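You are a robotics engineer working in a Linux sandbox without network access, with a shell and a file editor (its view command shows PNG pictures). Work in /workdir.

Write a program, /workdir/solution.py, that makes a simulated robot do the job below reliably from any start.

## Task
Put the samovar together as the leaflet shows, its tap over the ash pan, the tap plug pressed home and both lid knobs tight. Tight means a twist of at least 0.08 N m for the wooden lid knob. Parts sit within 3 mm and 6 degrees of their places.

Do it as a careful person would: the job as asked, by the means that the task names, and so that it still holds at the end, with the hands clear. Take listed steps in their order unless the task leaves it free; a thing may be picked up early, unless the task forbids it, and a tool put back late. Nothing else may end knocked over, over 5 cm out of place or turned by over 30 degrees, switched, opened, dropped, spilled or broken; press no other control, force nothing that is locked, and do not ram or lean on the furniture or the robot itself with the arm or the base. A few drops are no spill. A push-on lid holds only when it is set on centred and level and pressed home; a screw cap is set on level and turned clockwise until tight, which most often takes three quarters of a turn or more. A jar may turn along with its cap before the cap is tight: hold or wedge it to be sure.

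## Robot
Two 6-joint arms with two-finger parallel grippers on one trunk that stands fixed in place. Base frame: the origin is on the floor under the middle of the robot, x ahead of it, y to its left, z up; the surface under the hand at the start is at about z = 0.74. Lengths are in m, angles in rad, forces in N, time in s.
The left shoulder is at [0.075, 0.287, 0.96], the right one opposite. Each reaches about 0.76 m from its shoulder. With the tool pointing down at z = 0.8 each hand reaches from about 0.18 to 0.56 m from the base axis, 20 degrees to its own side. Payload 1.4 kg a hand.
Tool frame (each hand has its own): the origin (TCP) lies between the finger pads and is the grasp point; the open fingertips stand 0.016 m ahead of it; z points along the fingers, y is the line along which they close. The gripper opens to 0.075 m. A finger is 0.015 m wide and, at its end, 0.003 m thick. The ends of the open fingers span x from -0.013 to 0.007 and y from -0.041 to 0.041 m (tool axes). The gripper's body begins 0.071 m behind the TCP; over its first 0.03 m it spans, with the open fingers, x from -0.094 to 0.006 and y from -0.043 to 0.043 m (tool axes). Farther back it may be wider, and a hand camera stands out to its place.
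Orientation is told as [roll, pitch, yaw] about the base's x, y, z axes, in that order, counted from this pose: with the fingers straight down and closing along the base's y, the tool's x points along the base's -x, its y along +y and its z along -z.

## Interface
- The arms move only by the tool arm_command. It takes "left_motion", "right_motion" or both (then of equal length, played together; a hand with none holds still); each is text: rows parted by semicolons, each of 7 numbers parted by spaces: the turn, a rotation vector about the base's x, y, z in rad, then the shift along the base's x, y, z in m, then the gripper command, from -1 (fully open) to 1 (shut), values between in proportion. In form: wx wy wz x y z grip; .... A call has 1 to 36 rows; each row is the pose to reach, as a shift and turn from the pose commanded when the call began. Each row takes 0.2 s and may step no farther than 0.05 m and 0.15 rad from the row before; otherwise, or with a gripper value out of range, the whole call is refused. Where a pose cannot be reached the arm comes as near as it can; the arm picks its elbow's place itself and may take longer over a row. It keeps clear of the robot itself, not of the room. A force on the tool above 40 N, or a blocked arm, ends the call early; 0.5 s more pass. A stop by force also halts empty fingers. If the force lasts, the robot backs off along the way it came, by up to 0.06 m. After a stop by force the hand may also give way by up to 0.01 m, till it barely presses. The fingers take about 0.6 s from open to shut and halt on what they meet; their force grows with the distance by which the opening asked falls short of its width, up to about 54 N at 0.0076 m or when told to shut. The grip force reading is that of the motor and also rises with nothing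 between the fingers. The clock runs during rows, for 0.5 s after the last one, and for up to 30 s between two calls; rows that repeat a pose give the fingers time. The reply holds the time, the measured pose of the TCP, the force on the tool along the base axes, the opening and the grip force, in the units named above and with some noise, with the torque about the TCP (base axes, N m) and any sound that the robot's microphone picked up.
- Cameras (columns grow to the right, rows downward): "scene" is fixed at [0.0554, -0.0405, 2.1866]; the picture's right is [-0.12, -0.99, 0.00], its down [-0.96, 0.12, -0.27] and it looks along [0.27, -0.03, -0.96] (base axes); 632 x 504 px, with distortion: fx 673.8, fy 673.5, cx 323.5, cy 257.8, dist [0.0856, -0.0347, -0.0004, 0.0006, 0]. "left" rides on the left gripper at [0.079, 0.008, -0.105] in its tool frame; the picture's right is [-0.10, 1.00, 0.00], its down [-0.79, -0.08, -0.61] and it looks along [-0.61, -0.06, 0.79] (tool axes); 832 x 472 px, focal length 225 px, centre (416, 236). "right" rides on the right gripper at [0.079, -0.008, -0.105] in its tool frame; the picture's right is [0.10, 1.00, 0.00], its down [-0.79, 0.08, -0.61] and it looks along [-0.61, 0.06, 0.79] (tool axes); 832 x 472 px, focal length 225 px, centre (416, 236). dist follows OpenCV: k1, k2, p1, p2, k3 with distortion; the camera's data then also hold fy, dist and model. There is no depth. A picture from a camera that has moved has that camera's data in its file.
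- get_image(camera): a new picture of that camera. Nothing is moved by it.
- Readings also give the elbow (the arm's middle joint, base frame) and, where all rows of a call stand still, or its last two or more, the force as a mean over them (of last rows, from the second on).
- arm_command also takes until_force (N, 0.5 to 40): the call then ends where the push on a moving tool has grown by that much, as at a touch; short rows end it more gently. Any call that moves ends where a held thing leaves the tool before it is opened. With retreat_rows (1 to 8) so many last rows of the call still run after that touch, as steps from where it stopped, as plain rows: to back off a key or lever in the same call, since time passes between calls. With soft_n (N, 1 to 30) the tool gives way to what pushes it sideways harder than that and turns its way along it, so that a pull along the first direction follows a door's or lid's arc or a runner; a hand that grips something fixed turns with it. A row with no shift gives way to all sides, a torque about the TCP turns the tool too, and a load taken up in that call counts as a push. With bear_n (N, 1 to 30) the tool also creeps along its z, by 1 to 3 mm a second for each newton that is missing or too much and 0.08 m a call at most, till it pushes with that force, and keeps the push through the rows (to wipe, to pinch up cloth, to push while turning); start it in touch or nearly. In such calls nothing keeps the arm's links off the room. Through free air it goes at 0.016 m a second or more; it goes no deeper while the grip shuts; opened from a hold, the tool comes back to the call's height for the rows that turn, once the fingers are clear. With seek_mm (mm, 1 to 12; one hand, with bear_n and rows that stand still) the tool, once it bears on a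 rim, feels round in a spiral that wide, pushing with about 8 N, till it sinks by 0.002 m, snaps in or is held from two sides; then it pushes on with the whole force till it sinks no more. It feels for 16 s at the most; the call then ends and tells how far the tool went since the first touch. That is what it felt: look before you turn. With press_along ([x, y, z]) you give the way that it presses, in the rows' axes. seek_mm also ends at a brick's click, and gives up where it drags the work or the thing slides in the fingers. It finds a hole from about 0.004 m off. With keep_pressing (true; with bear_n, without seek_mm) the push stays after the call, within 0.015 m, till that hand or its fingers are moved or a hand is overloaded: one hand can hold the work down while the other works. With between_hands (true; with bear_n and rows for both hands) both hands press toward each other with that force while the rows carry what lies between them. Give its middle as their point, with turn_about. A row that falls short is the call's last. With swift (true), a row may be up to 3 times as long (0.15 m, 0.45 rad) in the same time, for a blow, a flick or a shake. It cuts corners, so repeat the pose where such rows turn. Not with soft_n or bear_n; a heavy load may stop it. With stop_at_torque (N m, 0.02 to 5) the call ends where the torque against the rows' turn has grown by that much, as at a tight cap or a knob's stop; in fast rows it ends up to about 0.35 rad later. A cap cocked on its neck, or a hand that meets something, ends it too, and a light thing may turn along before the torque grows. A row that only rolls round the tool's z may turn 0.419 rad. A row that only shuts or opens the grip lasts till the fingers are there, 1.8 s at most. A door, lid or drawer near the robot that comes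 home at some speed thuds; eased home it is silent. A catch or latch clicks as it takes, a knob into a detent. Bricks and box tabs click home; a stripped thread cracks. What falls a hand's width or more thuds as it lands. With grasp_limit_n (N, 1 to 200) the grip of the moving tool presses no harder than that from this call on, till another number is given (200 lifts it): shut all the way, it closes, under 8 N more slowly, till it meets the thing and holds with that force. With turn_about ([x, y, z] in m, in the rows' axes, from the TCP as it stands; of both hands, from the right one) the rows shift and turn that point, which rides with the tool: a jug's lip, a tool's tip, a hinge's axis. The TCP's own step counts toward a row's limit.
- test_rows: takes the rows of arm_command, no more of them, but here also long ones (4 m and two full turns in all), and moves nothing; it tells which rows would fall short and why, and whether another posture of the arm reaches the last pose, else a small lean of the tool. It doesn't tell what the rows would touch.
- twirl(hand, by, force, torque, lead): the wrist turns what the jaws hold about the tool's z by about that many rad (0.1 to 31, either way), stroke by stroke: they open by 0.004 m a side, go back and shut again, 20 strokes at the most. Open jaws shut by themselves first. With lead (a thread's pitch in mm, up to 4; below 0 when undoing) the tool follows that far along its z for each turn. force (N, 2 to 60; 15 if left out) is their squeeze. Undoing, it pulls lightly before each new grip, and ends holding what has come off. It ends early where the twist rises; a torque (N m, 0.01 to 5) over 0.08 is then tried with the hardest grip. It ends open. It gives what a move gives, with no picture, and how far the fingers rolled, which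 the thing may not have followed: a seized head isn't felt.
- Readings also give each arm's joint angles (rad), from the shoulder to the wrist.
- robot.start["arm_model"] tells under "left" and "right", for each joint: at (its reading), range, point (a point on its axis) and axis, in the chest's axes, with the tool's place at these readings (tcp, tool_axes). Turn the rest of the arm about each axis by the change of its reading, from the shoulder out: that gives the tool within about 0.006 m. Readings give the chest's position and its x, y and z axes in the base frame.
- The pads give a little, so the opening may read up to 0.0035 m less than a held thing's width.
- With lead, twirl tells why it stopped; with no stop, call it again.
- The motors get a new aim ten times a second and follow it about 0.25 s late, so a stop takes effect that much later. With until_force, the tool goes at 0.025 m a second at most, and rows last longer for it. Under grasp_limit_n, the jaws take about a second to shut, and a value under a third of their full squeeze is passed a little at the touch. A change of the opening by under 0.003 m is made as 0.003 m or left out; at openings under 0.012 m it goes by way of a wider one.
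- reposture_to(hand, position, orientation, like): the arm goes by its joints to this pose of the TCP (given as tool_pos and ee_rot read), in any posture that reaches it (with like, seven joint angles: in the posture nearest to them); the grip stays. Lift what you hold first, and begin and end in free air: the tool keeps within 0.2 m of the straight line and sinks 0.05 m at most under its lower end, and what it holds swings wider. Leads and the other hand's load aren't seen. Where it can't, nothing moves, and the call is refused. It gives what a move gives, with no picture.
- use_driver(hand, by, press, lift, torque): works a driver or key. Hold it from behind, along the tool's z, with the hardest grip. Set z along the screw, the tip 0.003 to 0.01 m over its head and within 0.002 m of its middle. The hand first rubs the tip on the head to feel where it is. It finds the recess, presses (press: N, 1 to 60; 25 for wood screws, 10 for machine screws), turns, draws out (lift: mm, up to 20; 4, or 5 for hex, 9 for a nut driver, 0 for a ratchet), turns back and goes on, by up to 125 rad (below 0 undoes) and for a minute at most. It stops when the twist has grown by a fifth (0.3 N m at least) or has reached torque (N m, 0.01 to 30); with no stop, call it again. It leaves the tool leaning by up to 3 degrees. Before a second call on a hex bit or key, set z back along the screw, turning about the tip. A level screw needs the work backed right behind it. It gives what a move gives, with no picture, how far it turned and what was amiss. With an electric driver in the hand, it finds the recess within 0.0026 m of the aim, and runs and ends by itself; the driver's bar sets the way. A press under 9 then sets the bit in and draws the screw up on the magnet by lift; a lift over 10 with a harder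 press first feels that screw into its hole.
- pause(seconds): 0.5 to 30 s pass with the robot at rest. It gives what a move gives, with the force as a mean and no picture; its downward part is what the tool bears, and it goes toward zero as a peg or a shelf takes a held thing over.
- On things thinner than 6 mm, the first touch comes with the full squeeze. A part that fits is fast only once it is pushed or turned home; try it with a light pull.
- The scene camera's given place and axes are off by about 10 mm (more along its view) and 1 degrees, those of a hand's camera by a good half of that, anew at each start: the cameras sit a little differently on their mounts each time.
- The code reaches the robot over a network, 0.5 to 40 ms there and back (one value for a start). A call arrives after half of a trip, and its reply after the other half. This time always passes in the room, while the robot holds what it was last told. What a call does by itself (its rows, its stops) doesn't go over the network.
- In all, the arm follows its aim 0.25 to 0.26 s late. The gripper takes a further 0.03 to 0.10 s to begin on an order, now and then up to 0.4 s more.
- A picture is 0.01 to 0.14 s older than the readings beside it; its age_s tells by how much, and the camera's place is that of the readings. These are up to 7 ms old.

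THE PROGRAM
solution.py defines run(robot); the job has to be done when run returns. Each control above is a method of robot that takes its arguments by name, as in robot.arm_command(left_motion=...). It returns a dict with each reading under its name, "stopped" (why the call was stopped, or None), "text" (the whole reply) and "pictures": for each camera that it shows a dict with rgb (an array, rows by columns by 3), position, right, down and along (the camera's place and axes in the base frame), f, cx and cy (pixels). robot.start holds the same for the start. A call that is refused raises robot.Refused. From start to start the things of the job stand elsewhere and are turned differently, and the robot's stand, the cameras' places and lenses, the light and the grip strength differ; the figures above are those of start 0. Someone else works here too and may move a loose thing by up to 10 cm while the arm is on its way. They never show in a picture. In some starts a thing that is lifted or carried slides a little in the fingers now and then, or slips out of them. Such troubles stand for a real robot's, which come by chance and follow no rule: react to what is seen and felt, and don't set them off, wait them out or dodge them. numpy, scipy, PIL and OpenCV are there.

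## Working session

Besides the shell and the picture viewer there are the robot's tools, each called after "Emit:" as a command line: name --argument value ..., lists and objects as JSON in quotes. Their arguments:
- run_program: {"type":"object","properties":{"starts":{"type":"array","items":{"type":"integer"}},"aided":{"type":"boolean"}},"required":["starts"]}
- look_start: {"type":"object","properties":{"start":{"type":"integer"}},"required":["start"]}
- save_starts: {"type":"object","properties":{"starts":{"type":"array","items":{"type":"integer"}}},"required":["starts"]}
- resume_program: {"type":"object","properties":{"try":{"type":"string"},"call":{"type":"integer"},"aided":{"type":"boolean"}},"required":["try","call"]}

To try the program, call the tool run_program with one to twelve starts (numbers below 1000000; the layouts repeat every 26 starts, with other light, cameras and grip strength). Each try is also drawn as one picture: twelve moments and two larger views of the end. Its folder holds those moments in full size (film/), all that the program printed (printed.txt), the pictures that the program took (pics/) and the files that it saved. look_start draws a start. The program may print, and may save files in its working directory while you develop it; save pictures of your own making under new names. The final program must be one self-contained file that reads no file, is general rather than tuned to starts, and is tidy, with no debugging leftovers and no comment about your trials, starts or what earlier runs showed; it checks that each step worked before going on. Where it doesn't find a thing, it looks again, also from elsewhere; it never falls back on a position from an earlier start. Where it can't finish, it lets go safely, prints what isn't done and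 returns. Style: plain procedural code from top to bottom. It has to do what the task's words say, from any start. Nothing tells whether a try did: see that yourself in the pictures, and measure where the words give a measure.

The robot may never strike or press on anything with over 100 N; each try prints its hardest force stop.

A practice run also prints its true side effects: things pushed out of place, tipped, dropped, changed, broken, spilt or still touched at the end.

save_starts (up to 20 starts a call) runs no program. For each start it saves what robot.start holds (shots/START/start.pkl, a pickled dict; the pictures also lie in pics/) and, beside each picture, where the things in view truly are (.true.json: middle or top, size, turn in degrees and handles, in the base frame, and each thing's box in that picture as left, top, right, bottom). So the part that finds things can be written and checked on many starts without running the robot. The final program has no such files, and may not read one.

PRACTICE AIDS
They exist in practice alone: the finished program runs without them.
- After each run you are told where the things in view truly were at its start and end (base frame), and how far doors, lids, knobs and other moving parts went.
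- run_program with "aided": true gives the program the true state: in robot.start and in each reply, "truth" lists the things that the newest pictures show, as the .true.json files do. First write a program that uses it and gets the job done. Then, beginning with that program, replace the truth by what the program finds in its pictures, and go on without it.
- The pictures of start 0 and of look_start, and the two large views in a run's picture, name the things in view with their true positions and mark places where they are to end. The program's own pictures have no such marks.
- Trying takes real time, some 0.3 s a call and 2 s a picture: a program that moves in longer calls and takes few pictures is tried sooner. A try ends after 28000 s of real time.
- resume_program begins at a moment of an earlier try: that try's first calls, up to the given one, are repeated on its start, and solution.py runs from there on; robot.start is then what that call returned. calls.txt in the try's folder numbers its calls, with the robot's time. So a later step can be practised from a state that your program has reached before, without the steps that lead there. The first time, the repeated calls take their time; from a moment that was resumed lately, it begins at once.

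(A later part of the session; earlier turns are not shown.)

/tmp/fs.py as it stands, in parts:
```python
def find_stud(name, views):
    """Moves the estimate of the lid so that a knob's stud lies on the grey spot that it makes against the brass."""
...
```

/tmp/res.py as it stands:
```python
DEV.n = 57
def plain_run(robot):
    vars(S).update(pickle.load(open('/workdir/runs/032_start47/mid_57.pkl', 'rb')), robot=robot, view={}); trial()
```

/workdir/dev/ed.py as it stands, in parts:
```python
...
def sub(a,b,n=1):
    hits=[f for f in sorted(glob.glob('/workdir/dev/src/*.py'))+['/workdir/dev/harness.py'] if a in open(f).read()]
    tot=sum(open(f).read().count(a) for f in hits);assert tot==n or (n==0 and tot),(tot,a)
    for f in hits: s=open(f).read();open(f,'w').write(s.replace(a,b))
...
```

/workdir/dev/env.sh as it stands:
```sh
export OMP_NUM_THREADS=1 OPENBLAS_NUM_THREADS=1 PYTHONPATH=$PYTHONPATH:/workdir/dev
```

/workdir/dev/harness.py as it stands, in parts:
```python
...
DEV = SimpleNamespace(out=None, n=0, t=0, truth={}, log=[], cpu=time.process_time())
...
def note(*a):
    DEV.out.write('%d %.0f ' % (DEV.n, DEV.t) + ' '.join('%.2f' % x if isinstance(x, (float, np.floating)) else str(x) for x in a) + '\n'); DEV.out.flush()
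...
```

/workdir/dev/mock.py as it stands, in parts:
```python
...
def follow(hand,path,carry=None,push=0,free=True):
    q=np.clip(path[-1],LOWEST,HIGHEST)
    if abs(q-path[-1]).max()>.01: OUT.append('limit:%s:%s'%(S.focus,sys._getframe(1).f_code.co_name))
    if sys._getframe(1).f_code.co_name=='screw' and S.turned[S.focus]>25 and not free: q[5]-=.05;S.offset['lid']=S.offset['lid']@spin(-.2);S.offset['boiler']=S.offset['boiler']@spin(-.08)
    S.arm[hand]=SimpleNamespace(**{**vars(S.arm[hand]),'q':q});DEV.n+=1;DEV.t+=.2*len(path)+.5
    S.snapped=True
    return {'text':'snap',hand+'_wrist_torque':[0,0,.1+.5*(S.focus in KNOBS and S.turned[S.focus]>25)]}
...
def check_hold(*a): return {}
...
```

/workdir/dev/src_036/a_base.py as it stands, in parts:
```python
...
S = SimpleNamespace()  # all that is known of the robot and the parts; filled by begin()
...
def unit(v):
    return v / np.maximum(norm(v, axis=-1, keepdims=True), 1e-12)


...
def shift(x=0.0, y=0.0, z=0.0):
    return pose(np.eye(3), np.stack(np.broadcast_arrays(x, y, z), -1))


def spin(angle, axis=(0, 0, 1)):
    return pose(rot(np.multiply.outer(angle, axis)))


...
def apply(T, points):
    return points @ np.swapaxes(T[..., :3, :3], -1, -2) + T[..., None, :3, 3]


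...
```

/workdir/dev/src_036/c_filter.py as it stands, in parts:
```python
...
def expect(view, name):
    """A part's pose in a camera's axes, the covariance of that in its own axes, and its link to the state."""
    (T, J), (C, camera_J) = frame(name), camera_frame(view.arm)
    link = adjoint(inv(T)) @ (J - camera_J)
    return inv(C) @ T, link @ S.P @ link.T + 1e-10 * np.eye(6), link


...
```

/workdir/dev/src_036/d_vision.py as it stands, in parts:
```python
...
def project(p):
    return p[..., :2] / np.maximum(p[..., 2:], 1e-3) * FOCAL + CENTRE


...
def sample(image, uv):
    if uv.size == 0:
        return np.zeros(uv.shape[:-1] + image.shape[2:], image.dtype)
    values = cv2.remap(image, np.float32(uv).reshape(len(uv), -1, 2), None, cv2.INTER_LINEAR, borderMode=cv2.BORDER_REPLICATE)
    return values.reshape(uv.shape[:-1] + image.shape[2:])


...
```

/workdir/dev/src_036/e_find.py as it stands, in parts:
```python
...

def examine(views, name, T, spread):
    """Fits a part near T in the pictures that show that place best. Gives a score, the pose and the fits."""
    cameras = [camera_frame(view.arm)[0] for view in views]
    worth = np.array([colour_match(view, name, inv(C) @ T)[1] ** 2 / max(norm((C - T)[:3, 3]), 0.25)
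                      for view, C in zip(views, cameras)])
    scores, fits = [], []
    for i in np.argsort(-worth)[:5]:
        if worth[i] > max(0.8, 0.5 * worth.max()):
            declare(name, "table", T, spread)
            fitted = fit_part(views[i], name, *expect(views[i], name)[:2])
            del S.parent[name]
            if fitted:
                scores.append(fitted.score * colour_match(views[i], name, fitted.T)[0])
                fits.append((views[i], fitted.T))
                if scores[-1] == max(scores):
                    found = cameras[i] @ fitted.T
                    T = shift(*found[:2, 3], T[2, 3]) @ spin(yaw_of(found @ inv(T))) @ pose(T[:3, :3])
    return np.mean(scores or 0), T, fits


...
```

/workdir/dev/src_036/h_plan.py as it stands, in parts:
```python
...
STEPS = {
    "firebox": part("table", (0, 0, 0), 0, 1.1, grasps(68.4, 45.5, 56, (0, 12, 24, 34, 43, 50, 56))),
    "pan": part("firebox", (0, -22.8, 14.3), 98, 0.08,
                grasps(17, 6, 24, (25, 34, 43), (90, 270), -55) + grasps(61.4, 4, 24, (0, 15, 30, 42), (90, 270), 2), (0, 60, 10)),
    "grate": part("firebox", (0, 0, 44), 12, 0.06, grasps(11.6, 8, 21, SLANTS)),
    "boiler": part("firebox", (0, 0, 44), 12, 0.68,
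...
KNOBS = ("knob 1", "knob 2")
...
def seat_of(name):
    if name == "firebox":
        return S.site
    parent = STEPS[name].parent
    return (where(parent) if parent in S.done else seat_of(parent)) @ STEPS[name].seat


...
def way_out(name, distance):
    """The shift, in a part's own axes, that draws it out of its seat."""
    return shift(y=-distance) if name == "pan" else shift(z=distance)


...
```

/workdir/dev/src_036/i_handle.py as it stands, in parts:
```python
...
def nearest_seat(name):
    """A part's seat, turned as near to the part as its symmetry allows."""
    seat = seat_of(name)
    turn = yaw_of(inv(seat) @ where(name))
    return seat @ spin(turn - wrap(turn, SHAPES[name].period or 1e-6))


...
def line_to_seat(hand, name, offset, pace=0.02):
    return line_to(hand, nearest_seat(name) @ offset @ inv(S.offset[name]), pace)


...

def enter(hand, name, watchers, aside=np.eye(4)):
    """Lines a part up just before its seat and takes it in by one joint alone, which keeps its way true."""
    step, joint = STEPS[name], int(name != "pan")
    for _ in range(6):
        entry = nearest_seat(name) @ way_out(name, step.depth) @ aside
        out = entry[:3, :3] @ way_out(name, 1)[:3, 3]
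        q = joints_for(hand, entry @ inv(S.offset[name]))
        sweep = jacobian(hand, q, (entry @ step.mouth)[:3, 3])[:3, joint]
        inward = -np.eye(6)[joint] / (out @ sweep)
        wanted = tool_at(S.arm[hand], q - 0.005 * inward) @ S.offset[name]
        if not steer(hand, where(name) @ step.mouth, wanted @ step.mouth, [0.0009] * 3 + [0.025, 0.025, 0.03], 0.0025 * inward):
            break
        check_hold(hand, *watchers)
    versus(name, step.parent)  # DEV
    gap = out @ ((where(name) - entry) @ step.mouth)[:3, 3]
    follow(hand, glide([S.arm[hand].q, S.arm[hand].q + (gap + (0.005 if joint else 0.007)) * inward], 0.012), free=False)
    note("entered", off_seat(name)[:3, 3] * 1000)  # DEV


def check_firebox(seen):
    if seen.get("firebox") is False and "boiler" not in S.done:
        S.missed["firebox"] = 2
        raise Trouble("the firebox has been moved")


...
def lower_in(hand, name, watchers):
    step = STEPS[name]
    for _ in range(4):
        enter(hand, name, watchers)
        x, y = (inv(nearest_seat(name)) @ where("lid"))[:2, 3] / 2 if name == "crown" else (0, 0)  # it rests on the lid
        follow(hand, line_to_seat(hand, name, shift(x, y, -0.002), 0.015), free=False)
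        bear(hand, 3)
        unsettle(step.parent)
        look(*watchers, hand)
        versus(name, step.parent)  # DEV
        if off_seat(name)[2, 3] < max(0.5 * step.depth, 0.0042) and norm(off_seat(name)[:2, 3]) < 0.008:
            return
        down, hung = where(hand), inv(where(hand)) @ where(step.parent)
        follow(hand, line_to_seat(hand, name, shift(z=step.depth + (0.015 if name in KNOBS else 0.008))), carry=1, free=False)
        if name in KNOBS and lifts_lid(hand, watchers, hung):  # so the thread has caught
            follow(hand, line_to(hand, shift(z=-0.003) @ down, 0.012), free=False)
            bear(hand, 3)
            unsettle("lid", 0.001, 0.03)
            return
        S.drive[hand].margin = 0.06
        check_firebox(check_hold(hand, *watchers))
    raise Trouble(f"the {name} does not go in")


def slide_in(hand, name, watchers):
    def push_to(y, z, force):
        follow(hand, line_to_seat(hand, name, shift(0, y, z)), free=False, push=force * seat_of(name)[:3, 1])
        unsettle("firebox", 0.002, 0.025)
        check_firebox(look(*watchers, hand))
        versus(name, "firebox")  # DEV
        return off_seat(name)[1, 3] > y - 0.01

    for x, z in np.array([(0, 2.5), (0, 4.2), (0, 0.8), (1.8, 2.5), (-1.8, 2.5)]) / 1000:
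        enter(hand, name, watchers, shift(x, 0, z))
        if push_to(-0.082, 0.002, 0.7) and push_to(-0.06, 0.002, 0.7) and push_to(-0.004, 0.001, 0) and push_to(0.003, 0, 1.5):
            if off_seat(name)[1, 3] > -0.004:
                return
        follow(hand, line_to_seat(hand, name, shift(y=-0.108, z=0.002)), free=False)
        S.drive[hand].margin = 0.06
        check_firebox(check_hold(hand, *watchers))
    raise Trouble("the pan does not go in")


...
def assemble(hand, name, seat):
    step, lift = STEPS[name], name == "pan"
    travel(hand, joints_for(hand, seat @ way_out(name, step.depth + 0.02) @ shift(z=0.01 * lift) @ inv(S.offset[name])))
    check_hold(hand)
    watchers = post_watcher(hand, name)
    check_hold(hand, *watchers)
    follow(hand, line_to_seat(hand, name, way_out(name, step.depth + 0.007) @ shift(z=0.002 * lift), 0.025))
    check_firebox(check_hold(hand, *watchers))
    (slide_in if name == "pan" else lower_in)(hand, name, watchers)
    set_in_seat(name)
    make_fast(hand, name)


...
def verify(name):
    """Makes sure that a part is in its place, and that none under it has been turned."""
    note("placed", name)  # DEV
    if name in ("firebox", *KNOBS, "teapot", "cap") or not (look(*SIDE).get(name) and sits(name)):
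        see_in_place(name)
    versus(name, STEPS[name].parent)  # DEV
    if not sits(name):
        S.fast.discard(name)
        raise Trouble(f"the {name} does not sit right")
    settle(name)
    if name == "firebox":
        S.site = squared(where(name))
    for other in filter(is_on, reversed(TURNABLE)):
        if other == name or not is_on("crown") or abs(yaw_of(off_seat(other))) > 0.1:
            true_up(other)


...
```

```bash
cd /workdir/dev; cat src/d_vision.py; cat mock.py; cat mock.sh
```

```text
# ---------------------------------------------------------------- fitting outlines to pictures

FOCAL, CENTRE = 224.9, np.array([415.5, 235.5])
OPPONENT = np.float32([[.333, .333, .333], [1.5, -1.5, 0], [.4, .4, -.8]]).T
FINGER_OUTLINES = {
    -1: [(-44, -23.5, -62.5), (7, -24, -62.3), (7.2, -23.8, -54.6), (7.3, -6.5, -13.5), (6.9, -1.9, 13.6), (5.4, 0, 15),
         (-4.8, 0, 15.1), (-17.6, 0, 1.1), (-49.3, 0, -45.9)],
    1: [(-39.5, 0, -36.5), (-17.6, 0, 1.1), (-4.7, 0, 15.3), (5.7, 0, 14.7), (6.7, 2.1, 13.9), (7.1, 6.8, -13.4),
        (7.1, 21.3, -47.9), (6.1, 23.1, -51.8), (4.6, 24.3, -69.3), (-32, 24.5, -69.1)]}


def project(p):
    return p[..., :2] / np.maximum(p[..., 2:], 1e-3) * FOCAL + CENTRE


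def rays(uv):
    return np.concatenate([(uv - CENTRE) / FOCAL, np.ones_like(uv[..., :1])], -1)


def sample(image, uv):
    if uv.size == 0:
        return np.zeros(uv.shape[:-1] + image.shape[2:], image.dtype)
    values = cv2.remap(image, np.float32(uv).reshape(len(uv), -1, 2), None, cv2.INTER_LINEAR, borderMode=cv2.BORDER_REPLICATE)
    return values.reshape(uv.shape[:-1] + image.shape[2:])


def in_sight(view, uv):
    return sample(view.clear, uv) == 255


def cast(bodies, points):
    """For rays from the camera through the points: the share of the way at which a body is met, and its tone."""
    shares, tones = [np.full(len(points), 1e9)], [np.zeros(len(points))]
    for form, T in bodies:
        eye, ways = inv(T)[:3, 3], points @ T[:3, :3]
        for planes in form.solids:
            slope = ways @ planes[:, :3].T + 1e-12
            t = -(planes[:, :3] @ eye + planes[:, 3]) / slope
            enter, leave = np.where(slope < 0, t, 0), np.where(slope > 0, t, np.inf).min(1)
            shares.append(np.where(enter.max(1) < leave, enter.max(1), np.inf))
            tones.append(planes[enter.argmax(1), 4])
        if len(form.cones):
            e, up = eye - form.cones[:, :3], form.cones[:, 3:6]
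            height, r, flare, tone = form.cones[:, 6:].T
            k, ez, dz = flare / height, (e * up).sum(1), ways @ up.T
            a = (ways * ways).sum(1)[:, None] - (1 + k * k) * dz * dz
            b = ways @ e.T - (ez + k * (r + k * ez)) * dz
            square = b * b - a * ((e * e).sum(1) - ez * ez - (r + k * ez) ** 2)
            t = (np.multiply.outer([-1, 1], np.sqrt(np.abs(square))) - b) / a
            z = ez + t * dz
            t = np.where((square > 0) & (t > 0) & (z >= 0) & (z <= height), t, np.inf).min(0)
            shares.append(t.min(1))
            tones.append(tone[t.argmin(1)])
    return np.min(shares, 0), np.array(tones, int)[np.argmin(shares, 0), np.arange(len(points))]


def neighbours(view, name, T):
    """The known parts that may show before or behind a part at T, all in the camera's axes."""
    from_world = inv(camera_frame(view.arm)[0])
    middle = apply(T, SHAPES[name].middle)[0]
    bodies = []
    for other in S.parent:
        form, U = SHAPES[other], from_world @ where(other)
        at = apply(U, form.middle)[0]
        if other != name and norm(unit(at) - unit(middle)) < form.radius / norm(at) + SHAPES[name].radius / norm(middle):
            bodies.append((form, U))
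    return bodies


def edge_pixels(edges, T):
    """Pixel, normal and length in the picture of each piece of edge."""
    uv = project(apply(T, edges[:, :3]))
    run = project(apply(T, edges[:, :3] + edges[:, 3:6])) - uv
    return uv, unit(run[:, ::-1] * [1, -1]), norm(run, axis=1)


def outline(view, form, T, others):
    """The edges of a shape at T that should show, the colour step across each, and its weight."""
    edges, bodies = form.edges, [(form, T), *others]
    sight = edges[:, :3] - inv(T)[:3, 3]
    a, b = (np.einsum("ij,ij->i", sight, edges[:, k:k + 3]) < 0 for k in (6, 9))
    edges = edges[np.where(edges[:, 12] > 0, a | b, a != b)]
    points = apply(T, edges[:, :3] + 0.0004 * unit(edges[:, 6:9] + edges[:, 9:12]))
    shown = in_sight(view, project(points))
    edges = edges[shown][cast(bodies, points[shown])[0] > 1]
    uv, normal, length = edge_pixels(edges, T)
    step = np.subtract(*np.split(TINT[cast(bodies, rays(np.r_[uv + .8 * normal, uv - .8 * normal]))[1]], 2))
    return edges, step, np.minimum(length, 2.5) * np.where(step.any(1), 1, 0.4)


def pixel_motion(points, T):
    """How points of a body move in the picture for a small shift and turn in its own axes."""
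    p = apply(T, points)
    slope = FOCAL / p[:, 2, None, None] * (T[:2, :3] - (p[:, :2] / p[:, 2:])[:, :, None] * T[2, :3])
    return np.concatenate([slope, np.cross(points[:, None], slope)], 2)


def edge_strength(difference, level, step):
    """Size of colour differences, and how far each is an edge with the step that is expected."""
    slope = difference / (level + 30) @ OPPONENT
    size = np.sqrt(np.einsum("...i,...i", slope, slope)) + 1e-6
    agrees = 1 / (1 + np.exp(-8 * (slope @ np.float32(step[:, :, None]))[..., 0] / size))
    return size, agrees * np.maximum(size - 0.02, 0) / (size + 0.08)


def edge_offsets(view, uv, normal, step, reach):
    """How far along its normal each edge is seen, and how surely."""
    s = np.arange(-np.ceil(2.5 * reach + 2.5), np.ceil(2.5 * reach + 3.5))
    at = uv[:, None] + s[:, None] * normal[:, None]
    colours = sample(view.fine, at)
    size, strength = edge_strength(colours[:, 2:] - colours[:, :-2], sample(view.soft, at[:, 1:-1]), step)
    a, b, c = size[:, :-2], size[:, 1:-1], size[:, 2:]
    offset = s[2:-2] + np.clip(0.5 * (c - a) / np.maximum(2 * b - a - c, 1e-9), -.5, .5)
    weight = ((b > a) & (b >= c)) * strength[:, 1:-1] ** 2 * np.exp(-.5 * (offset / reach) ** 2)
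    total = weight.sum(1)
    return (weight * offset).sum(1) / (total + 1e-12), total / (total + .15)


def best_move(view, edges, step, weight, T, moves, penalty):
    """Of many moves of an outline, the one that lays it best on the picture's edges."""
    some = np.searchsorted(np.cumsum(weight), (np.arange(90) + .5) / 90 * weight.sum())
    uv, normal, _ = edge_pixels(edges[some], T)
    at = uv[:, None] + np.swapaxes(pixel_motion(edges[some, :3], T) @ moves.T, 1, 2)
    ahead, behind = (sample(view.fine, at + d * normal[:, None]) for d in (1.6, -1.6))
    return moves[np.argmax(edge_strength((ahead - behind) / 2, (ahead + behind) / 2, step[some])[1].mean(0) - penalty)]


def fit(view, edges_at, T, spread):
    """Moves an outline, expected at T with this covariance, onto the picture. None if too little of it shows."""
    edges, step, weight = edges_at(T)
    if weight.sum() < 20:
        return None
    centre = np.average(edges[:, :3], 0, weight)
    motion = pixel_motion(centre[None], T)[0]
    variances, axes = np.linalg.eigh(motion @ spread @ motion.T)
    move = np.zeros(6)
    if variances[1] > 1:
        counts = np.minimum(np.ceil(2 * np.sqrt(variances)), 18).astype(int)
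        grid = np.array(list(product(*[np.linspace(-3.3, 3.3, 2 * n + 1) for n in counts])))
        grid = grid[norm(grid, axis=1) < 3.5]
        moves = grid / np.sqrt(variances) @ axes.T @ motion @ spread
        move = best_move(view, edges, step, weight, T, moves, 0.004 * (grid ** 2).sum(1))
    lever = adjoint(shift(*centre))
    floor = lever @ np.diag([0.0002 + 0.001 * norm(T[:3, 3])] * 3 + [0.004] * 3) ** 2 @ lever.T
    uv = project(apply(T, edges[:, :3]))
    depth_error = (centre - inv(T)[:3, 3]) * 0.25 / norm(uv.std(0))
    floor[:3, :3] += np.outer(depth_error, depth_error)
    for reaches in (2.2, 1.8, 1.4), (1.2, 1.0, 0.9, 0.9):
        edges, step, weight = edges_at(T @ twist(move))
        for reach in reaches:
            uv, normal, _ = edge_pixels(edges, T @ twist(move))
            offset, sure = edge_offsets(view, uv, normal, step, reach)
            J = np.einsum("ij,ijk->ik", normal, pixel_motion(edges[:, :3], T @ twist(move)))
            weighted = J.T * sure * weight / 2.5
            soften = inv(np.eye(6) + weighted @ J @ floor)
            after = inv(soften @ weighted @ J + inv(spread))
            move = after @ soften @ weighted @ (offset + J @ move)
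    return SimpleNamespace(move=move, spread=after, T=T @ twist(move), size=weight.sum(),
                           score=sure @ weight / (weight.sum() + 5), surprise=np.sqrt(move @ inv(spread) @ move))


def fit_part(view, name, T, spread):
    others = neighbours(view, name, T)
    return fit(view, lambda U: outline(view, SHAPES[name], U, others), T, spread)


def likeness(view, uv, tones):
    """How well the colours at these pixels go with these tones, from 0 to 1."""
    miss = (np.log(sample(view.fine, uv) * view.gain + 30) @ OPPONENT - TINT[tones]) / TINT_SPREAD[tones]
    return 1 / (1 + (np.einsum("...i,...i", miss, miss) / 7) ** 3)


def colour_match(view, name, T):
    """How well the colours go with a part at T, and the share of it that shows."""
    form = SHAPES[name]
    corners = np.clip(project(apply(T, form.points)), CENTRE - 700, CENTRE + 700)
    uv = corners.min(0) + np.ptp(corners, axis=0) * np.mgrid[-.1:1.1:24j, -.1:1.1:24j].reshape(2, -1).T
    depth, tones = cast([(form, T)], rays(uv))
    shown = (depth < cast(neighbours(view, name, T), rays(uv))[0]) & in_sight(view, uv)
    on_green = S.parent.get(name, "table") == "table" and tilt_of(camera_frame(view.arm)[0] @ T) < TIPPED
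    reflects = (tones == TONE["mirror"]) & (not on_green)
    return np.maximum(likeness(view, uv, tones), reflects) @ shown / max(shown.sum(), 1), shown.sum() / max((depth < 9).sum(), 1)


def clear_of_hands(hand, opening, others=()):
    """The pixels of a hand's camera that neither its own gripper nor other convex pieces cover."""
    clear = np.full((472, 832), 255, np.uint8)
    for piece in [*(apply(inv(S.mount[hand]), p) for p in hand_pieces(opening)), *others]:
        if (piece[:, 2] > 0.01).any():
            corners = project(np.c_[piece[:, :2], np.maximum(piece[:, 2], 0.01)])
            cv2.fillConvexPoly(clear, cv2.convexHull(np.int32(corners.round())), 0)
    return cv2.erode(clear, np.ones((7, 7)), borderValue=0)


def make_view(hand, rgb):
    """A picture together with the arm's readings and with the gains that make the table its usual green."""
    fine = cv2.GaussianBlur(np.float32(rgb), (0, 0), 0.7)
    view = SimpleNamespace(arm=S.arm[hand], fine=fine, soft=cv2.GaussianBlur(fine, (0, 0), 3))
    if hand not in S.mount:
        S.mount[hand] = find_mount(view)
    from_world = inv(camera_frame(view.arm)[0])
    other = [apply(from_world @ where(OTHER[hand]), p) for p in hand_pieces(S.arm[OTHER[hand]].opening)]
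    if inv(from_world)[0, 3] < 0.16:
        shelf = apply(from_world, np.mgrid[-.1:.14:13j, -.5:.5:51j, .7:.888:2j].reshape(3, -1).T)
        other.append(shelf[shelf[:, 2] > 0.01])
    view.clear = clear_of_hands(hand, view.arm.opening, other)
    uv = project(apply(from_world, np.mgrid[.28:.62:30j, -.45:.5:80j, TABLE:TABLE:1j].reshape(3, -1).T))
    colours = sample(fine, uv[in_sight(view, uv)])
    if hand in S.gain:
        colours = colours[np.abs(np.log(colours * S.gain[hand] + 30) @ OPPONENT - TINT[0])[:, 1:].max(1) < 0.12]
    if len(colours) > 50:
        S.gain[hand] = np.float32([115, 145, 120]) / np.median(colours, 0)
    view.gain = S.gain.get(hand, 1)
    return view


def find_mount(view):
    """The camera's pose on its hand, from the outline of the fingers."""
    side = SIDE[view.arm.hand]
    lines = [(np.array(line) / 1000 + [0, s * view.arm.opening / 2, 0])[::side] * [1, side, 1]
             for s, line in FINGER_OUTLINES.items()]
    edges = np.array([[*(a + s * (b - a)), *unit(b - a) / 1000]
                      for line in lines for a, b in zip(line, line[1:]) for s in stations(norm(b - a))])
    step, weight = np.tile([1, 0, 0], (len(edges), 1)), np.full(len(edges), 2)
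    T = inv(shift(.079, .0075 * side, -.1045) @ spin(np.pi / 2 + .0975 * side) @ spin(-.659, (1, 0, 0)))
    moves = np.pad(np.mgrid[-8:9, -6:7, -8:9].reshape(3, -1).T, ((0, 0), (0, 3)))
    for pitch in 0.002, 0.0007:
        T = T @ twist(best_move(view, edges, step, weight, T, moves * pitch, 0))
    for _ in range(3):
        T = fit(view, lambda _: (edges, step, weight), T, np.diag([.002] * 3 + [.008] * 3) ** 2).T
    return inv(T)


def track(view, names):
    """Fits known parts in a picture, the surest first, and updates the filter. Tells of each in sight if it is there."""
    eye = camera_frame(view.arm)[0][:3, 3]
    seen = {}
    for name in sorted(names, key=lambda n: norm(where(n)[:3, 3] - eye) / min(SHAPES[n].radius, 0.05)):
        T, spread, link = expect(view, name)
        least_share, least_score = (0.03, 0.28 if name == "plug" else 0.36) if name in [S.focus, *S.done] else (0.25, 0.46)
        if S.parent[name] in SIDE:
            least_score = 0.2
        share = colour_match(view, name, T)[1] if norm(T[:3, 3]) < 0.7 else 0
        fitted = share >= least_share and fit_part(view, name, T, spread)
        if not fitted:
            continue
        if S.parent[name] == "table" and share > (0.3 if name == S.focus else 0.5) and (fitted.surprise > 3 or fitted.score < 0.48):
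            nudge = standing(0.005, 0.06)
            wider = spread + covariance(name, nudge)
            second = fit_part(view, name, T, wider)
            if (second and second.score > max(0.48, fitted.score + (0.08 if fitted.surprise < 3 else -0.01))
                    and colour_match(view, name, second.T)[0] > 0.7):
                doubt(name, nudge)
                fitted, spread = second, wider
                note("nudged", name, second.move * 1000)  # DEV
        colour, share = colour_match(view, name, fitted.T)
        unsure = share < 0.5 and name not in [S.focus, *S.done]
        seen[name] = bool(fitted.score > least_score - 0.09 * (colour > 0.92) and colour > least_score + 0.05
                          and fitted.surprise < (2.5 if unsure else 4.5))
        note("track", name, seen[name], fitted.score, colour, share, fitted.size, fitted.surprise, fitted.move * 1000)  # DEV
        if seen[name]:
            absorb(link, spread, fitted)
            S.missed[name] = 0
        elif share > 0.4 and fitted.size > 60 and fitted.score * colour < 0.2:
            S.missed[name] += 1
    return seen


"""whole job without vision or physics"""
exec(open('dry.py').read().split('if __name__')[0])
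real_follow=follow
def follow(hand,path,carry=None,push=0,free=True):
    q=np.clip(path[-1],LOWEST,HIGHEST)
    if abs(q-path[-1]).max()>.01: OUT.append('limit:%s:%s'%(S.focus,sys._getframe(1).f_code.co_name))
    if sys._getframe(1).f_code.co_name=='screw' and S.turned[S.focus]>25 and not free: q[5]-=.05;S.offset['lid']=S.offset['lid']@spin(-.2);S.offset['boiler']=S.offset['boiler']@spin(-.08)
    S.arm[hand]=SimpleNamespace(**{**vars(S.arm[hand]),'q':q});DEV.n+=1;DEV.t+=.2*len(path)+.5
    S.snapped=True
    return {'text':'snap',hand+'_wrist_torque':[0,0,.1+.5*(S.focus in KNOBS and S.turned[S.focus]>25)]}
def set_grip(hand,o): S.drive[hand].opening=min(o,OPEN);S.arm[hand].opening=min(o,OPEN) or S.drive[hand].way.width-.001
def look(*h): return dict.fromkeys(S.parent,True)
def check_hold(*a): return {}
def meets_body(*a): return False
def best_turn(*a): return 0
def survey(): pass
def compare(): pass
def versus(*a): pass
v0=vantage
def vantage(*a,**k):
    q=v0(*a,**k)
    if q is None: OUT.append('novantage:%s:%s'%(S.focus,sys._getframe(1).f_code.co_name))
    return q
import collections
DEV.last=collections.defaultdict(lambda:[0,0,0])
b0=begin
for s in map(int,sys.argv[1:]):
    OUT=[];DEV.n=DEV.t=DEV.troubles=0;t0=time.time();begin=b0;setup(s);S.view={};hand_over('plug','block');begin=lambda r:None
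    try: plain_run(None)
    except Exception: print(traceback.format_exc()[-500:])
    print(s,(S.site[:2,3]*100).round().astype(int),round(np.degrees(yaw_of(S.site)))%360,len(S.done),'%.0f'%DEV.t,*sorted(set(OUT)),flush=True)
(python mock.py $(seq 0 2 25) > /tmp/d0.txt 2>&1 & python mock.py $(seq 1 2 25) > /tmp/d1.txt 2>&1; wait); cat /tmp/d0.txt /tmp/d1.txt
```

```bash
cd /workdir/dev; cat src/f_motion.py; cat ed.py; cat build.py
```

```text
# ---------------------------------------------------------------- driving the soft joints

STIFFNESS = np.array([80, 80, 80, 10, 10, 10])
FRICTION = np.array([.6, .55, .75, .19, .185, .16])
FRICTION_SHARE = np.array([.18, .18, .13, .05, .05, .05])
DROOP = 0.045  # the share of the arm's own weight that the motors do not allow for
SCATTER = np.array([.0015, .002, .002, .002, .002, .002])
OPEN = 0.075


def read_pose(reply, hand):
    return pose(Rotation.from_euler("xyz", reply[hand + "_ee_rot"]).as_matrix(), reply[hand + "_tool_pos"]) @ DOWN


def read_arm(reply, hand):
    side = SIDE[hand]
    q = (np.delete(reply[hand + "_joint angles"], 2) - [0, 0, np.pi / 2, 0, np.pi / 2, 0]) * [-side, 1, 1, 1, -side, -side]
    load = load_torque(hand, q) * S.drive[hand].mass * S.drive[hand].carry
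    strain = (inverse(hand, S.drive[hand].aim) - q - load / STIFFNESS) / [.005, .02, .012, .015, .015, .015]
    return SimpleNamespace(hand=hand, q=q, opening=reply[hand + "_gripper_width"],
                           strain=np.clip(strain, -1, 1), torque=own_weight(hand, q) + load)


def take_in(reply):
    """Takes over the readings after a move, and listens for the plug's snap."""
    S.snapped |= S.focus == "plug" and "snap" in reply["text"]
    for hand in SIDE:
        before, S.arm[hand] = S.arm[hand], read_arm(reply, hand)
        let_drift(hand, 0.01 + norm(S.arm[hand].q - before.q) / 0.6 + norm(S.arm[hand].torque - before.torque) / 5)


def held_by(hand):
    return next((name for name, parent in S.parent.items() if parent == hand), None)


def load_torque(hand, q):
    """The torques that hold up each kilogram of what is in the hand."""
    name = held_by(hand)
    if name is None:
        return np.zeros(6)
    return 9.81 * jacobian(hand, q, apply(forward(hand, q) @ S.offset[name], SHAPES[name].middle)[0])[2]


def friction_lag(hand, torque):
    return (FRICTION + FRICTION_SHARE * np.abs(torque)) / STIFFNESS + S.drive[hand].friction


def rows_to(hand, poses):
    drive = S.drive[hand]
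    rows = np.c_[rvec(poses @ inv(drive.aim)), (poses - drive.aim)[:, :3, 3], np.full(len(poses), 1 - 2 * drive.opening / OPEN)]
    return "; ".join(" ".join(f"{value:.6f}" for value in row) for row in rows)


def reset_aim(hand, T, spread):
    """Takes T for the pose that a hand is commanded to, which the robot does not tell."""
    drive = S.drive[hand]
    drive.aim, drive.lag_doubt[:6], drive.lag_doubt[:, :6] = T, 0, 0
    drive.lag_doubt[:6, :6] = np.diag(spread * np.array([1, 1, 1, 3, 3, 3])) ** 2


def send(hand, aims):
    """Plays joint aims as rows."""
    drive = S.drive[hand]
    poses, last = [], inverse(hand, drive.aim)
    for aim in np.clip(aims, LOWEST + 0.008, HIGHEST - 0.008):
        step = inv(forward(hand, last)) @ forward(hand, aim)
        count = int(max(norm(step[:3, 3]) / 0.046, norm(rvec(step)) / 0.14)) + 1
        poses.extend(forward(hand, np.linspace(last, aim, count + 1)[1:]))
        last = aim
    for first in range(0, len(poses), 36):
        batch = np.array(poses[first:first + 36])
        try:
            reply = S.robot.arm_command(**{hand + "_motion": rows_to(hand, batch)})
        except S.robot.Refused as refusal:
            raise Trouble(f"a move of the {hand} arm was refused: {refusal}")
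        drive.aim, short = batch[-1], re.search(r"out of reach.*?rows? (\d+)", reply["text"])
        if reply["stopped"]:
            for each in SIDE:
                reset_aim(each, read_pose(reply, each), 0.02 if each == hand or held_by(each) else 0.001)
        elif short:
            reset_aim(hand, batch[int(short[1]) - 1], 0.015)
        take_in(reply)
        if reply["stopped"] or short:
            raise Trouble(f"the {hand} arm {reply['stopped'] or 'fell short'}".split(";")[0])
    return reply


def follow(hand, path, carry=None, push=(0, 0, 0), free=True):
    """Takes the joints through a path of readings, one a row, each led by its friction, play and load.

    carry: the share of a held part's weight to bear. push: a force to apply. Both may go row by row.
    A move through free air teaches the commanded pose, each joint's friction and the mass in the hand.
    """
    drive, last = S.drive[hand], S.arm[hand].q
    way, run = 0.5 * S.arm[hand].strain, np.zeros(6)
    distance = norm(path[-1] - last)
    aims = []
    for q, share, force in zip(path, np.broadcast_to(drive.carry if carry is None else carry, len(path)),
                               np.broadcast_to(push, (len(path), 3))):
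        moving = np.abs(q - last) > 1e-6
        run = np.where(moving & (run * (q - last) < 0), 0, run) + q - last
        way, last, drive.carry = np.where(moving, np.sign(run), way), q, share
        per_kilo, weight = share * load_torque(hand, q), own_weight(hand, q)
        load = drive.mass * per_kilo + force @ jacobian(hand, q, forward(hand, q)[:3, 3])[:3]
        friction = friction_lag(hand, weight + load)
        goal = q + (PLAY - S.x[SLOT[hand, "play"]]) * (way - S.arm[hand].strain) * (run != 0)
        aims.append(goal + way * friction + (load + DROOP * weight) / STIFFNESS)
    reply = send(hand, aims + aims[-1:] * (2 if distance > 0.15 else 0))
    note("follow", hand, len(path), ((goal - S.arm[hand].q) * 1000).round(), way.round(1), drive.mass, int(free))  # DEV
    slid = (np.abs(run) > 0.7 * friction) & (aims[-1] > LOWEST + 0.008) & (aims[-1] < HIGHEST - 0.008)
    if free and slid.any():
        J = jacobian(hand, inverse(hand, drive.aim), drive.aim[:3, 3])
        H = np.c_[-np.linalg.pinv(np.r_[J[:3], drive.aim[:3, :3].T @ J[3:]]), np.diag(way), per_kilo / STIFFNESS]
        learn_lag(drive, H[slid], (goal - S.arm[hand].q)[slid], (SCATTER + 0.05 * friction)[slid])
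    return reply


def learn_lag(drive, H, miss, scatter):
    """Updates what follow() teaches. A miss far beyond the expected counts little, since it comes from a touch."""
    spread = H @ drive.lag_doubt @ H.T + np.diag(scatter) ** 2
    spread += np.diag(np.maximum((miss / 2) ** 2 - np.diag(spread), 0))
    gain = drive.lag_doubt @ H.T @ inv(spread)
    change = gain @ miss
    drive.lag_doubt += np.diag([0.0001] * 3 + [0.0002] * 9 + [0]) ** 2 - gain @ H @ drive.lag_doubt
    drive.aim = shift(*change[:3]) @ drive.aim @ pose(rot(change[3:6]))
    drive.friction += change[6:12]
    drive.mass += change[12]


def glide(corners, pace):
    """Rows along a line through these postures, at about pace rad a row, eased in and out."""
    corners = np.array(corners)
    lengths = np.r_[0, np.cumsum(np.abs(np.diff(corners, axis=0) * [1.3, 1.3, 1.3, 1, 1, .9]).max(1) + 1e-9)]
    count = int(lengths[-1] / pace) + 3
    speeds = np.minimum(np.minimum(np.arange(count) + 1, np.arange(count, 0, -1) - 0.5), 2.5)
    along = np.cumsum(speeds) / speeds.sum() * lengths[-1]
    return np.array([np.interp(along, lengths, joint) for joint in corners.T]).T


def set_grip(hand, opening):
    S.drive[hand].opening = min(opening, OPEN)
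    send(hand, [inverse(hand, S.drive[hand].aim)] * 2)


def steer(hand, now, wanted, slack, easy=np.zeros(6), free=True):
    """Brings a pose that rides with the tool nearer to the wanted one. False if it is near enough.

    slack: the error to put up with along and about each axis; easy: a joint move that may be off too.
    Only the joints that are worth it move. They stick, so each takes a run-up for a short step.
    """
    arm = S.arm[hand]
    J = jacobian(hand, arm.q + joint_error(arm), now[:3, 3])
    scale = inv(np.linalg.cholesky(np.diag(np.square(slack)) + np.outer(J @ easy, J @ easy)))
    error, J = scale @ np.r_[(wanted - now)[:3, 3], rvec(wanted @ inv(now))], scale @ J
    note("steer", hand, (wanted - now)[:3, 3] * 1000, np.degrees(rvec(wanted @ inv(now))), norm(error))  # DEV
    if norm(error) < 1:
        return False
    options = []
    for used in np.array(list(product((0, 1), repeat=6)))[1:]:
        step = np.linalg.solve((J * used).T @ (J * used) + 30 * np.eye(6), (J * used).T @ error)
        step = used * (np.clip(arm.q + step, LOWEST + 0.025, HIGHEST - 0.025) - arm.q)
        options.append((norm(error - J @ step) ** 2 + 0.5 * norm(J * used * SCATTER) ** 2 + 0.02 * used.sum(), step))
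    step = min(options, key=lambda option: option[0])[1]
    run_up = 0.65 * friction_lag(hand, arm.torque) + 0.002
    way = np.where(np.arange(6) == 1, 1, np.sign(step))
    start = np.where((step != 0) & (np.abs(step) < run_up), step - way * run_up, 0)
    start = np.sign(start) * np.maximum(np.abs(start), 0.8 * run_up)
    follow(hand, [*[arm.q + start] * (2 if start.any() else 0), *glide([arm.q + start, arm.q + step], 0.02), arm.q + step], free=free)
    return True


# ---------------------------------------------------------------- keeping clear

# Balls (mm) that cover the hand and its camera in the tool's axes, and the arm's links.
HAND_BALLS = np.array([*[(x, y, -79, 16) for x in (-80, -55, -30, -6) for y in (-29, 0, 29)],
                       *[(-44, 0, z, 33) for z in (-105, -135, -165, -195)],
                       (87, 0, -115, 27), (10, 0, -118, 12), (40, 0, -118, 12)]) / 1000
LINK_BALLS = {2: np.array([(80, 0, 1224, 58), *[(x, 0, 1284, 47) for x in (130, 180, 230, 280, 325)]]) / 1000,
              3: np.array([(399, 0, 1350, 48), (350, 0, 1320, 42)]) / 1000}


def arm_balls(hand, q, opening, levels=(15.5, 9, 1, -7, -15, -25, -35, -45, -53, -62, -70)):
    """Middles and radii of balls that cover an arm in these postures."""
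    chain = twist(S.x[SLOT[hand, "base"]]) @ links(hand, q + joint_error(S.arm[hand]))
    fingers = np.vstack([finger_section(side, opening, z) for side in (-1, 1) for z in levels])
    groups = [(chain[5] @ FLANGE, np.r_[np.pad(fingers, ((0, 0), (0, 1))), HAND_BALLS])]
    groups += [(chain[k], balls) for k, balls in LINK_BALLS.items()]
    return np.concatenate([apply(T, b[:, :3]) for T, b in groups], -2), np.concatenate([b[:, 3] for _, b in groups])


def room_around(points, radii, names):
    """The least gap between each set of balls and these parts."""
    gaps = np.full(points.shape[:-1], 0.05)
    for name in names:
        near = norm(points - apply(where(name), SHAPES[name].middle), axis=-1) - radii < SHAPES[name].radius + 0.05
        gaps[near] = np.minimum(gaps[near], gap_to(name, points[near]) - np.broadcast_to(radii, near.shape)[near])
    return gaps.min(-1)


def shelf_gap(points, radii):
    """The same for the arms' bases and the shelf that they stand on."""
    x, y, z = np.moveaxis(points, -1, 0)
    bases = norm([x - 0.07, np.abs(y) - 0.3, np.maximum(z - 0.98, 0)], axis=0) - 0.055
    return (np.minimum(np.maximum(x - 0.15, z - 0.9), bases) - radii).min(-1)


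def arm_gap(hand, points, radii, posture):
    """The spare room between each set of balls and the other arm in this posture."""
    others, other_radii = arm_balls(OTHER[hand], posture, OPEN, (10, -25, -60))
    squares = (points ** 2).sum(-1)[..., None] + (others ** 2).sum(1) - 2 * points @ others.T
    return (np.sqrt(np.abs(squares)) - radii[:, None] - other_radii).min((-1, -2)) - 0.03


def clearance(hand, q, opening, close=(), other=None, without=None):
    """The least gap round an arm and its load in each posture. The things in close may come 5 mm nearer."""
    points, radii = arm_balls(hand, q, opening)
    for name in S.parent:
        if rides_on(name, hand):
            load = apply(tool_at(S.arm[hand], q) @ inv(where(hand)) @ where(name), SHAPES[name].points)
            points, radii = np.concatenate([points, load], -2), np.r_[radii, np.zeros(load.shape[-2])]
    standing_parts = [name for name in S.parent if not rides_on(name, hand) and name != without]
    return np.min([
        (points[..., 2] - radii).min(-1) - TABLE + 0.005 * ("table" in close),
        shelf_gap(points, radii),
        arm_gap(hand, points, radii, S.arm[OTHER[hand]].q if other is None else other),
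        room_around(points, radii, [name for name in standing_parts if name not in close]),
        room_around(points, radii, [name for name in standing_parts if name in close]) + 0.005], 0)


def meets_body(hand, poses):
    """Asks the robot whether it would refuse one of these tool poses as too near its own body."""
    poses = shift(x=-0.008, z=-0.008) @ forward(hand, joints_for(hand, np.array(poses)))
    return any("robot's body" in S.robot.test_rows(**{hand + "_motion": rows_to(hand, T[None])})["text"]
               for T in poses if T[0, 3] < 0.3)


def route(hand, goal):
    """Postures that lead to the goal clear of everything, with the hand's slant kept."""
    start, opening = S.arm[hand].q, max(S.arm[hand].opening, S.drive[hand].opening)
    end_gaps = clearance(hand, np.array([start, goal]), opening)
    dice = np.random.default_rng(0)
    share = np.sort(np.clip(dice.uniform(-0.7, 0.6, (1500, 2)) * [1, -1] + [0, 1], 0, 1))
    detours = np.array([[0, -1, 0, 1, 0, 0], [0, 0, -1, 1, 0, 0], [1, 0, 0, 0, 0, 0], [0, 0, 0, -0.2 if held_by(hand) else -1, 0, 0]])
    sizes = dice.uniform([0, -0.7, -0.4, 0], [1, 0.6, 0.4, 0.6], (1500, 2, 4)) * dice.uniform(0.15, 1, (1500, 1, 1))
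    vias = np.clip(start + share[..., None] * (goal - start) + sizes @ detours, LOWEST + 0.04, HIGHEST - 0.04)
    routes = [np.array([start, goal])] + [np.array([start, *via, goal]) for via in vias]
    routes.sort(key=lambda corners: norm(np.diff(corners[:, :4], axis=0), axis=1).sum())
    for wanted in 0.028, 0.012:
        for corners in routes:
            q = glide(corners, 0.05)
            need = np.minimum(wanted, (end_gaps - 0.003 + 0.08 * norm((q[:, None] - [start, goal])[..., :3], axis=2)).min(1))
            if all((clearance(hand, q[k], opening) >= need[k]).all() for k in (slice(1, None, 5), slice(None))):
                return corners
    raise Trouble(f"the {hand} arm has no free way")


def travel(hand, goal):
    if np.abs(goal - S.arm[hand].q).max() > 0.03:
        follow(hand, glide(route(hand, goal), 0.085 if held_by(hand) else 0.12))


def tool_pose(hand, bearing, reach, z, heading, slant):
    """A tool pose seen from the arm's own base; angles count outward."""
    side = SIDE[hand]
    return (shift(.06, .3 * side) @ spin(side * bearing) @ shift(reach, 0, z)
            @ spin(side * heading) @ spin(-slant, (0, 1, 0)) @ DOWN)


def parked(hand):
    return inverse(hand, tool_pose(hand, 0.95, 0.25, 0.99, 0, 0.15))


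def park(hand):
    travel(hand, parked(hand))


import glob
def sub(a,b,n=1):
    hits=[f for f in sorted(glob.glob('/workdir/dev/src/*.py'))+['/workdir/dev/harness.py'] if a in open(f).read()]
    tot=sum(open(f).read().count(a) for f in hits);assert tot==n or (n==0 and tot),(tot,a)
    for f in hits: s=open(f).read();open(f,'w').write(s.replace(a,b))
def redef(name,text):
    import re
    for f in sorted(glob.glob('/workdir/dev/src/*.py')):
        s=open(f).read();m=re.search(r'^def %s\(.*?(?=^\S|\Z)'%name,s,re.S|re.M)
        if m: open(f,'w').write(s[:m.start()]+(text.strip('\n')+'\n\n\n' if text.strip() else '')+s[m.end():]);return
    raise KeyError(name)
import sys,glob,shutil,time,os
src=''.join(open(f).read() for f in sorted(glob.glob('/workdir/dev/src/[a-z]_*.py')))
if 'final' in sys.argv: src=''.join(l for l in src.splitlines(True) if '# DEV' not in l)
else:
    src+=open('/workdir/dev/harness.py').read()
    for f in sys.argv[1:]: src+=open(f).read()
    os.makedirs('/workdir/dev/old',exist_ok=True);keep='/workdir/dev/old/%d.py'%time.time();open(keep,'w').write(src)
    src+=f"spied_run = run\ndef run(robot):\n    open('source.txt', 'w').write({keep!r}); spied_run(robot)\n"
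compile(src,'solution.py','exec');open('/workdir/solution.py','w').write(src);print(len(src.splitlines()),'lines')
```

```bash
cd /workdir/dev; . env.sh; cat > e1.py <<'EOF'
from ed import *
sub('''def examine(views, name, T, spread):''','''def find_stud(name, views):
    """Moves the estimate of the lid so that a knob's stud lies on the grey spot that it makes against the brass."""
    turns, shifts = np.mgrid[-.4:.4:201j, -.002:.002:21j].reshape(2, -1)
    moves = spin(turns) @ shift(x=shifts)
    feet = (moves @ STEPS[name].seat)[:, :3, 3]
    evidence = -0.03 * (np.minimum((turns / 0.018) ** 2, 4) + (shifts / 0.0007) ** 2)
    for view in views:
        T = expect(view, "lid")[0]
        across = unit(np.cross(feet - inv(T)[:3, 3], [0, 0, 1]))
        spot = 0
        for height in np.arange(-0.006, 0.0125, 0.0015):
            line = feet + [0, 0, height] + np.multiply.outer(np.linspace(-0.0042, 0.0042, 12), across)
            yellow = sample(view.fine, project(apply(T, line))) * view.gain @ [0.5, 0.5, -1]
            bands = np.maximum(yellow, 0).reshape(4, 3, -1).mean(1) + 15
            spot += np.sqrt(np.maximum(1 - bands[1:3] / bands[::3], 0).prod(0))
        evidence += spot / max(spot.max(), 1.5)
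    note("stud", np.degrees(turns[evidence.argmax()]), shifts[evidence.argmax()] * 1000, evidence.max())  # DEV
    S.offset["lid"] = S.offset["lid"] @ moves[evidence.argmax()]


def examine(views, name, T, spread):''')
sub('''def enter(hand, name, watchers, aside=np.eye(4)):''','''def enter(hand, name, watchers, aside):''')
sub('''    step, joint = STEPS[name], int(name != "pan")
    for _ in range(6):
        entry = nearest_seat(name) @ way_out(name, step.depth) @ aside
''','''    step, joint, from_above = STEPS[name], int(name != "pan"), S.view[hand]
    for _ in range(6):
        if name in KNOBS:
            find_stud(name, [from_above, *(S.view[watcher] for watcher in watchers)])
        entry = shift(*seat_of(name)[:3, :3] @ aside) @ nearest_seat(name) @ way_out(name, step.depth)
''')
sub('''    for _ in range(4):
        enter(hand, name, watchers)
''','''    for aside in 0, 0, 0.0018, -0.0018:
        enter(hand, name, watchers, [0, aside, 0])
''')
sub('''shift(z=step.depth + (0.015 if name in KNOBS else 0.008))''','''shift(z=step.depth + (0.02 if name in KNOBS else 0.008))''')
sub('''enter(hand, name, watchers, shift(x, 0, z))''','''enter(hand, name, watchers, [x, 0, z])''')
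sub('''    follow(hand, line_to_seat(hand, name, way_out(name, step.depth + 0.007) @ shift(z=0.002 * lift), 0.025))
    check_firebox(check_hold(hand, *watchers))
''','''    if name not in KNOBS:  # from lower down a knob hides its stud
        follow(hand, line_to_seat(hand, name, way_out(name, step.depth + 0.007) @ shift(z=0.002 * lift), 0.025))
        check_firebox(check_hold(hand, *watchers))
''')
sub('''if name in ("firebox", *KNOBS, "teapot", "cap") or not''','''if name in ("firebox", "lid", *KNOBS, "teapot", "cap") or not''')
EOF
python e1.py; grep -n "def look\b" -A22 src/g_survey.py; grep -n "def picture" -A12 src/g_survey.py; sed -i 's/^def best_turn(\*a): return 0/def best_turn(*a): return 0\ndef find_stud(*a): pass/; s/S.view={};/S.view=dict.fromkeys(SIDE);/' mock.py; grep -n "S.view" src/*.py | cut -c1-170
```

```text
83:def look(*hands):
84-    """Takes a picture with each hand. Tells of each standing part in sight if one of them shows it in its place."""
85-    seen = {}
86-    for hand in hands:
87-        S.view[hand] = picture(hand)
88-        for name, there in track(S.view[hand], [name for name in S.parent if S.parent[name] not in SIDE]).items():
89-            seen[name] = there or seen.get(name, False)
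90-    return seen
91-
92-
93-def rise(hand):
94-    """Lifts a hand straight up, over the height of all loose parts, as far as it is free to go."""
95-    q = joints_for(hand, shift(z=np.linspace(0, max(0.96 - where(hand)[2, 3], 0.025), 12)) @ where(hand))
96-    gaps = clearance(hand, q, S.arm[hand].opening)
97-    free = np.cumprod((leeway(q) > 0.02) & (gaps > min(gaps[0], 0.012) - 0.002)).sum()
98-    if free > 1 and norm(q[free - 1] - q[0]) > 0.03:
99-        follow(hand, glide(q[:free], 0.08))
100-
101-
102-def find_again(name):
103-    """Searches for a part round its last place, from several sides, and then on the whole table."""
104-    target = np.r_[where(name)[:2, 3], TABLE] if name in S.parent else None
105-    views, eyes = [], []
8:def picture(hand):
9-    return make_view(hand, S.robot.get_image(camera=hand)["pictures"][hand]["rgb"])
10-
11-
12-def sweep(hand, jitter=0):
13-    """Pictures of the table from all over one arm's side."""
14-    park(OTHER[hand])
15-    S.drive[hand].opening = OPEN
16-    views = []
17-    for stop in SURVEY + jitter * S.dice.uniform(-1, 1, (len(SURVEY), 5)) * [0.15, 0.02, 0.01, 0.3, 0.1]:
18-        q = inverse(hand, shift(z=np.arange(0, 0.2, 0.02)) @ tool_pose(hand, *stop))
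19-        q = q[(leeway(q) > 0.02) & (clearance(hand, q, OPEN) > 0.025)]
20-        if len(q):
src/g_survey.py:39:    S.views = views  # DEV
src/g_survey.py:87:        S.view[hand] = picture(hand)
src/g_survey.py:88:        for name, there in track(S.view[hand], [name for name in S.parent if S.parent[name] not in SIDE]).items():
src/g_survey.py:120:            views.append(S.view[hand])
src/i_handle.py:66:    follow_slide([S.view[camera] for camera in (*cameras, hand)], name)
src/i_handle.py:217:    step, joint, from_above = STEPS[name], int(name != "pan"), S.view[hand]
src/i_handle.py:220:            find_stud(name, [from_above, *(S.view[watcher] for watcher in watchers)])
src/i_handle.py:417:        turn = best_turn(other, [(view, expect(view, other)[0]) for view in S.view.values()],
src/i_handle.py:421:    for view in S.view.values():
src/z_run.py:4:    S.parent, S.offset, S.mount, S.gain, S.drive, S.arm, S.view = {}, {}, {}, {}, {}, {}, {}
```

```bash
cd /workdir/dev; . env.sh; python build.py; time python mock.py 12 14; cat res.sh; ./res.sh 037_64 305
```

```text
2312 lines
Traceback (most recent call last):
  File "/workdir/dev/mock.py", line 30, in <module>
    try: plain_run(None)
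         ~~~~~~~~~^^^^^^
  File "<string>", line 2221, in run
  File "<string>", line 2204, in persist
  File "<string>", line 2076, in verify
  File "<string>", line 2066, in see_in_place
  File "<string>", line 2066, in <genexpr>
  File "<string>", line 2003, in look_over
  File "<string>", line 406, in expect
AttributeError: 'NoneType' object has no attribute 'arm'

12 [31 10] 180 0 47
Traceback (most recent call last):
  File "/workdir/dev/mock.py", line 30, in <module>
    try: plain_run(None)
         ~~~~~~~~~^^^^^^
  File "<string>", line 2221, in run
  File "<string>", line 2204, in persist
  File "<string>", line 2076, in verify
  File "<string>", line 2066, in see_in_place
  File "<string>", line 2066, in <genexpr>
  File "<string>", line 2003, in look_over
  File "<string>", line 406, in expect
AttributeError: 'NoneType' object has no attribute 'arm'

14 [32  2] 165 0 68
# res.sh RUN CALL [extra.py]
cat > /tmp/res.py <<X
DEV.n = $2
def begin(robot): vars(S).update(pickle.load(open('/workdir/runs/${1/_/_start}/state_$2.pkl', 'rb')), robot=robot, view={})
def survey(): pass
def compare(): pass
def choose_site(): return []
X
python build.py /tmp/res.py $3
2317 lines
real	0m35.126s
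user	0m33.800s
sys	0m0.867s
```

```bash
cd /workdir/dev; . env.sh; sed -i "s/S.view=dict.fromkeys(SIDE);/S.view=type('D',(dict,),{'__missing__':lambda s,k:None})();/" mock.py; python mock.py 12 14; ./res.sh 037_64 305
```

```text
12 [31 10] 180 12 807
14 [32  2] 165 12 1008
2317 lines
```

Emit:
resume_program --try "037_start64" --call 305 --aided true

```text
start 64: the program ran to its end; ended at 1338 s after 437 calls; force stops 0; side effects: none; picture: runs/038_start64/film.png
truly, at the start (base frame, m): samovar firebox middle [0.515, 0.002, 0.768], turned -88.0 degrees; ash pan middle [0.417, 0.208, 0.752], turned -7.0 degrees; fire grate middle [0.343, 0.453, 0.75], turned -11.0 degrees; brass boiler middle [0.743, 0.147, 0.826], turned 178.0 degrees; boiler lid middle [0.519, -0.158, 0.751], turned 92.0 degrees; teapot crown middle [0.4, -0.015, 0.759], turned 103.0 degrees; enamel teapot middle [0.588, -0.338, 0.778], turned 52.0 degrees; tea strainer middle [0.348, -0.12, 0.756], turned -99.0 degrees; enamel teapot lid middle [0.332, -0.435, 0.754], turned -151.0 degrees; tap plug middle [0.56, 0.309, 0.769], turned -128.0 degrees; wooden lid knob middle [0.492, 0.402, 0.751], turned -102.0 degrees; wooden lid knob middle [0.49, 0.355, 0.751], turned -108.0 degrees; key block middle [0.56, 0.308, 0.748], turned -128.0 degrees
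truly, at the end (base frame, m): samovar firebox middle [0.324, 0.105, 0.768], turned -180.0 degrees; ash pan middle [0.326, 0.128, 0.766], turned -180.0 degrees; brass boiler middle [0.322, 0.129, 0.87], turned -178.0 degrees; boiler lid middle [0.324, 0.105, 0.924], turned -177.0 degrees; teapot crown middle [0.324, 0.103, 0.954], turned 60.0 degrees; enamel teapot middle [0.326, 0.104, 1.001], turned -178.0 degrees; tea strainer middle [0.326, 0.105, 1.026], turned -91.0 degrees; enamel teapot lid middle [0.326, 0.106, 1.05], turned -1.0 degrees; tap plug middle [0.32, 0.197, 0.857], turned -179.0 degrees; wooden lid knob middle [0.268, 0.102, 0.934], turned -175.0 degrees; wooden lid knob middle [0.38, 0.107, 0.934], turned -169.0 degrees
Trying again, since the cap is not where it was.
done 12 off:
calls 742 time 1337.8 cpu 66
```

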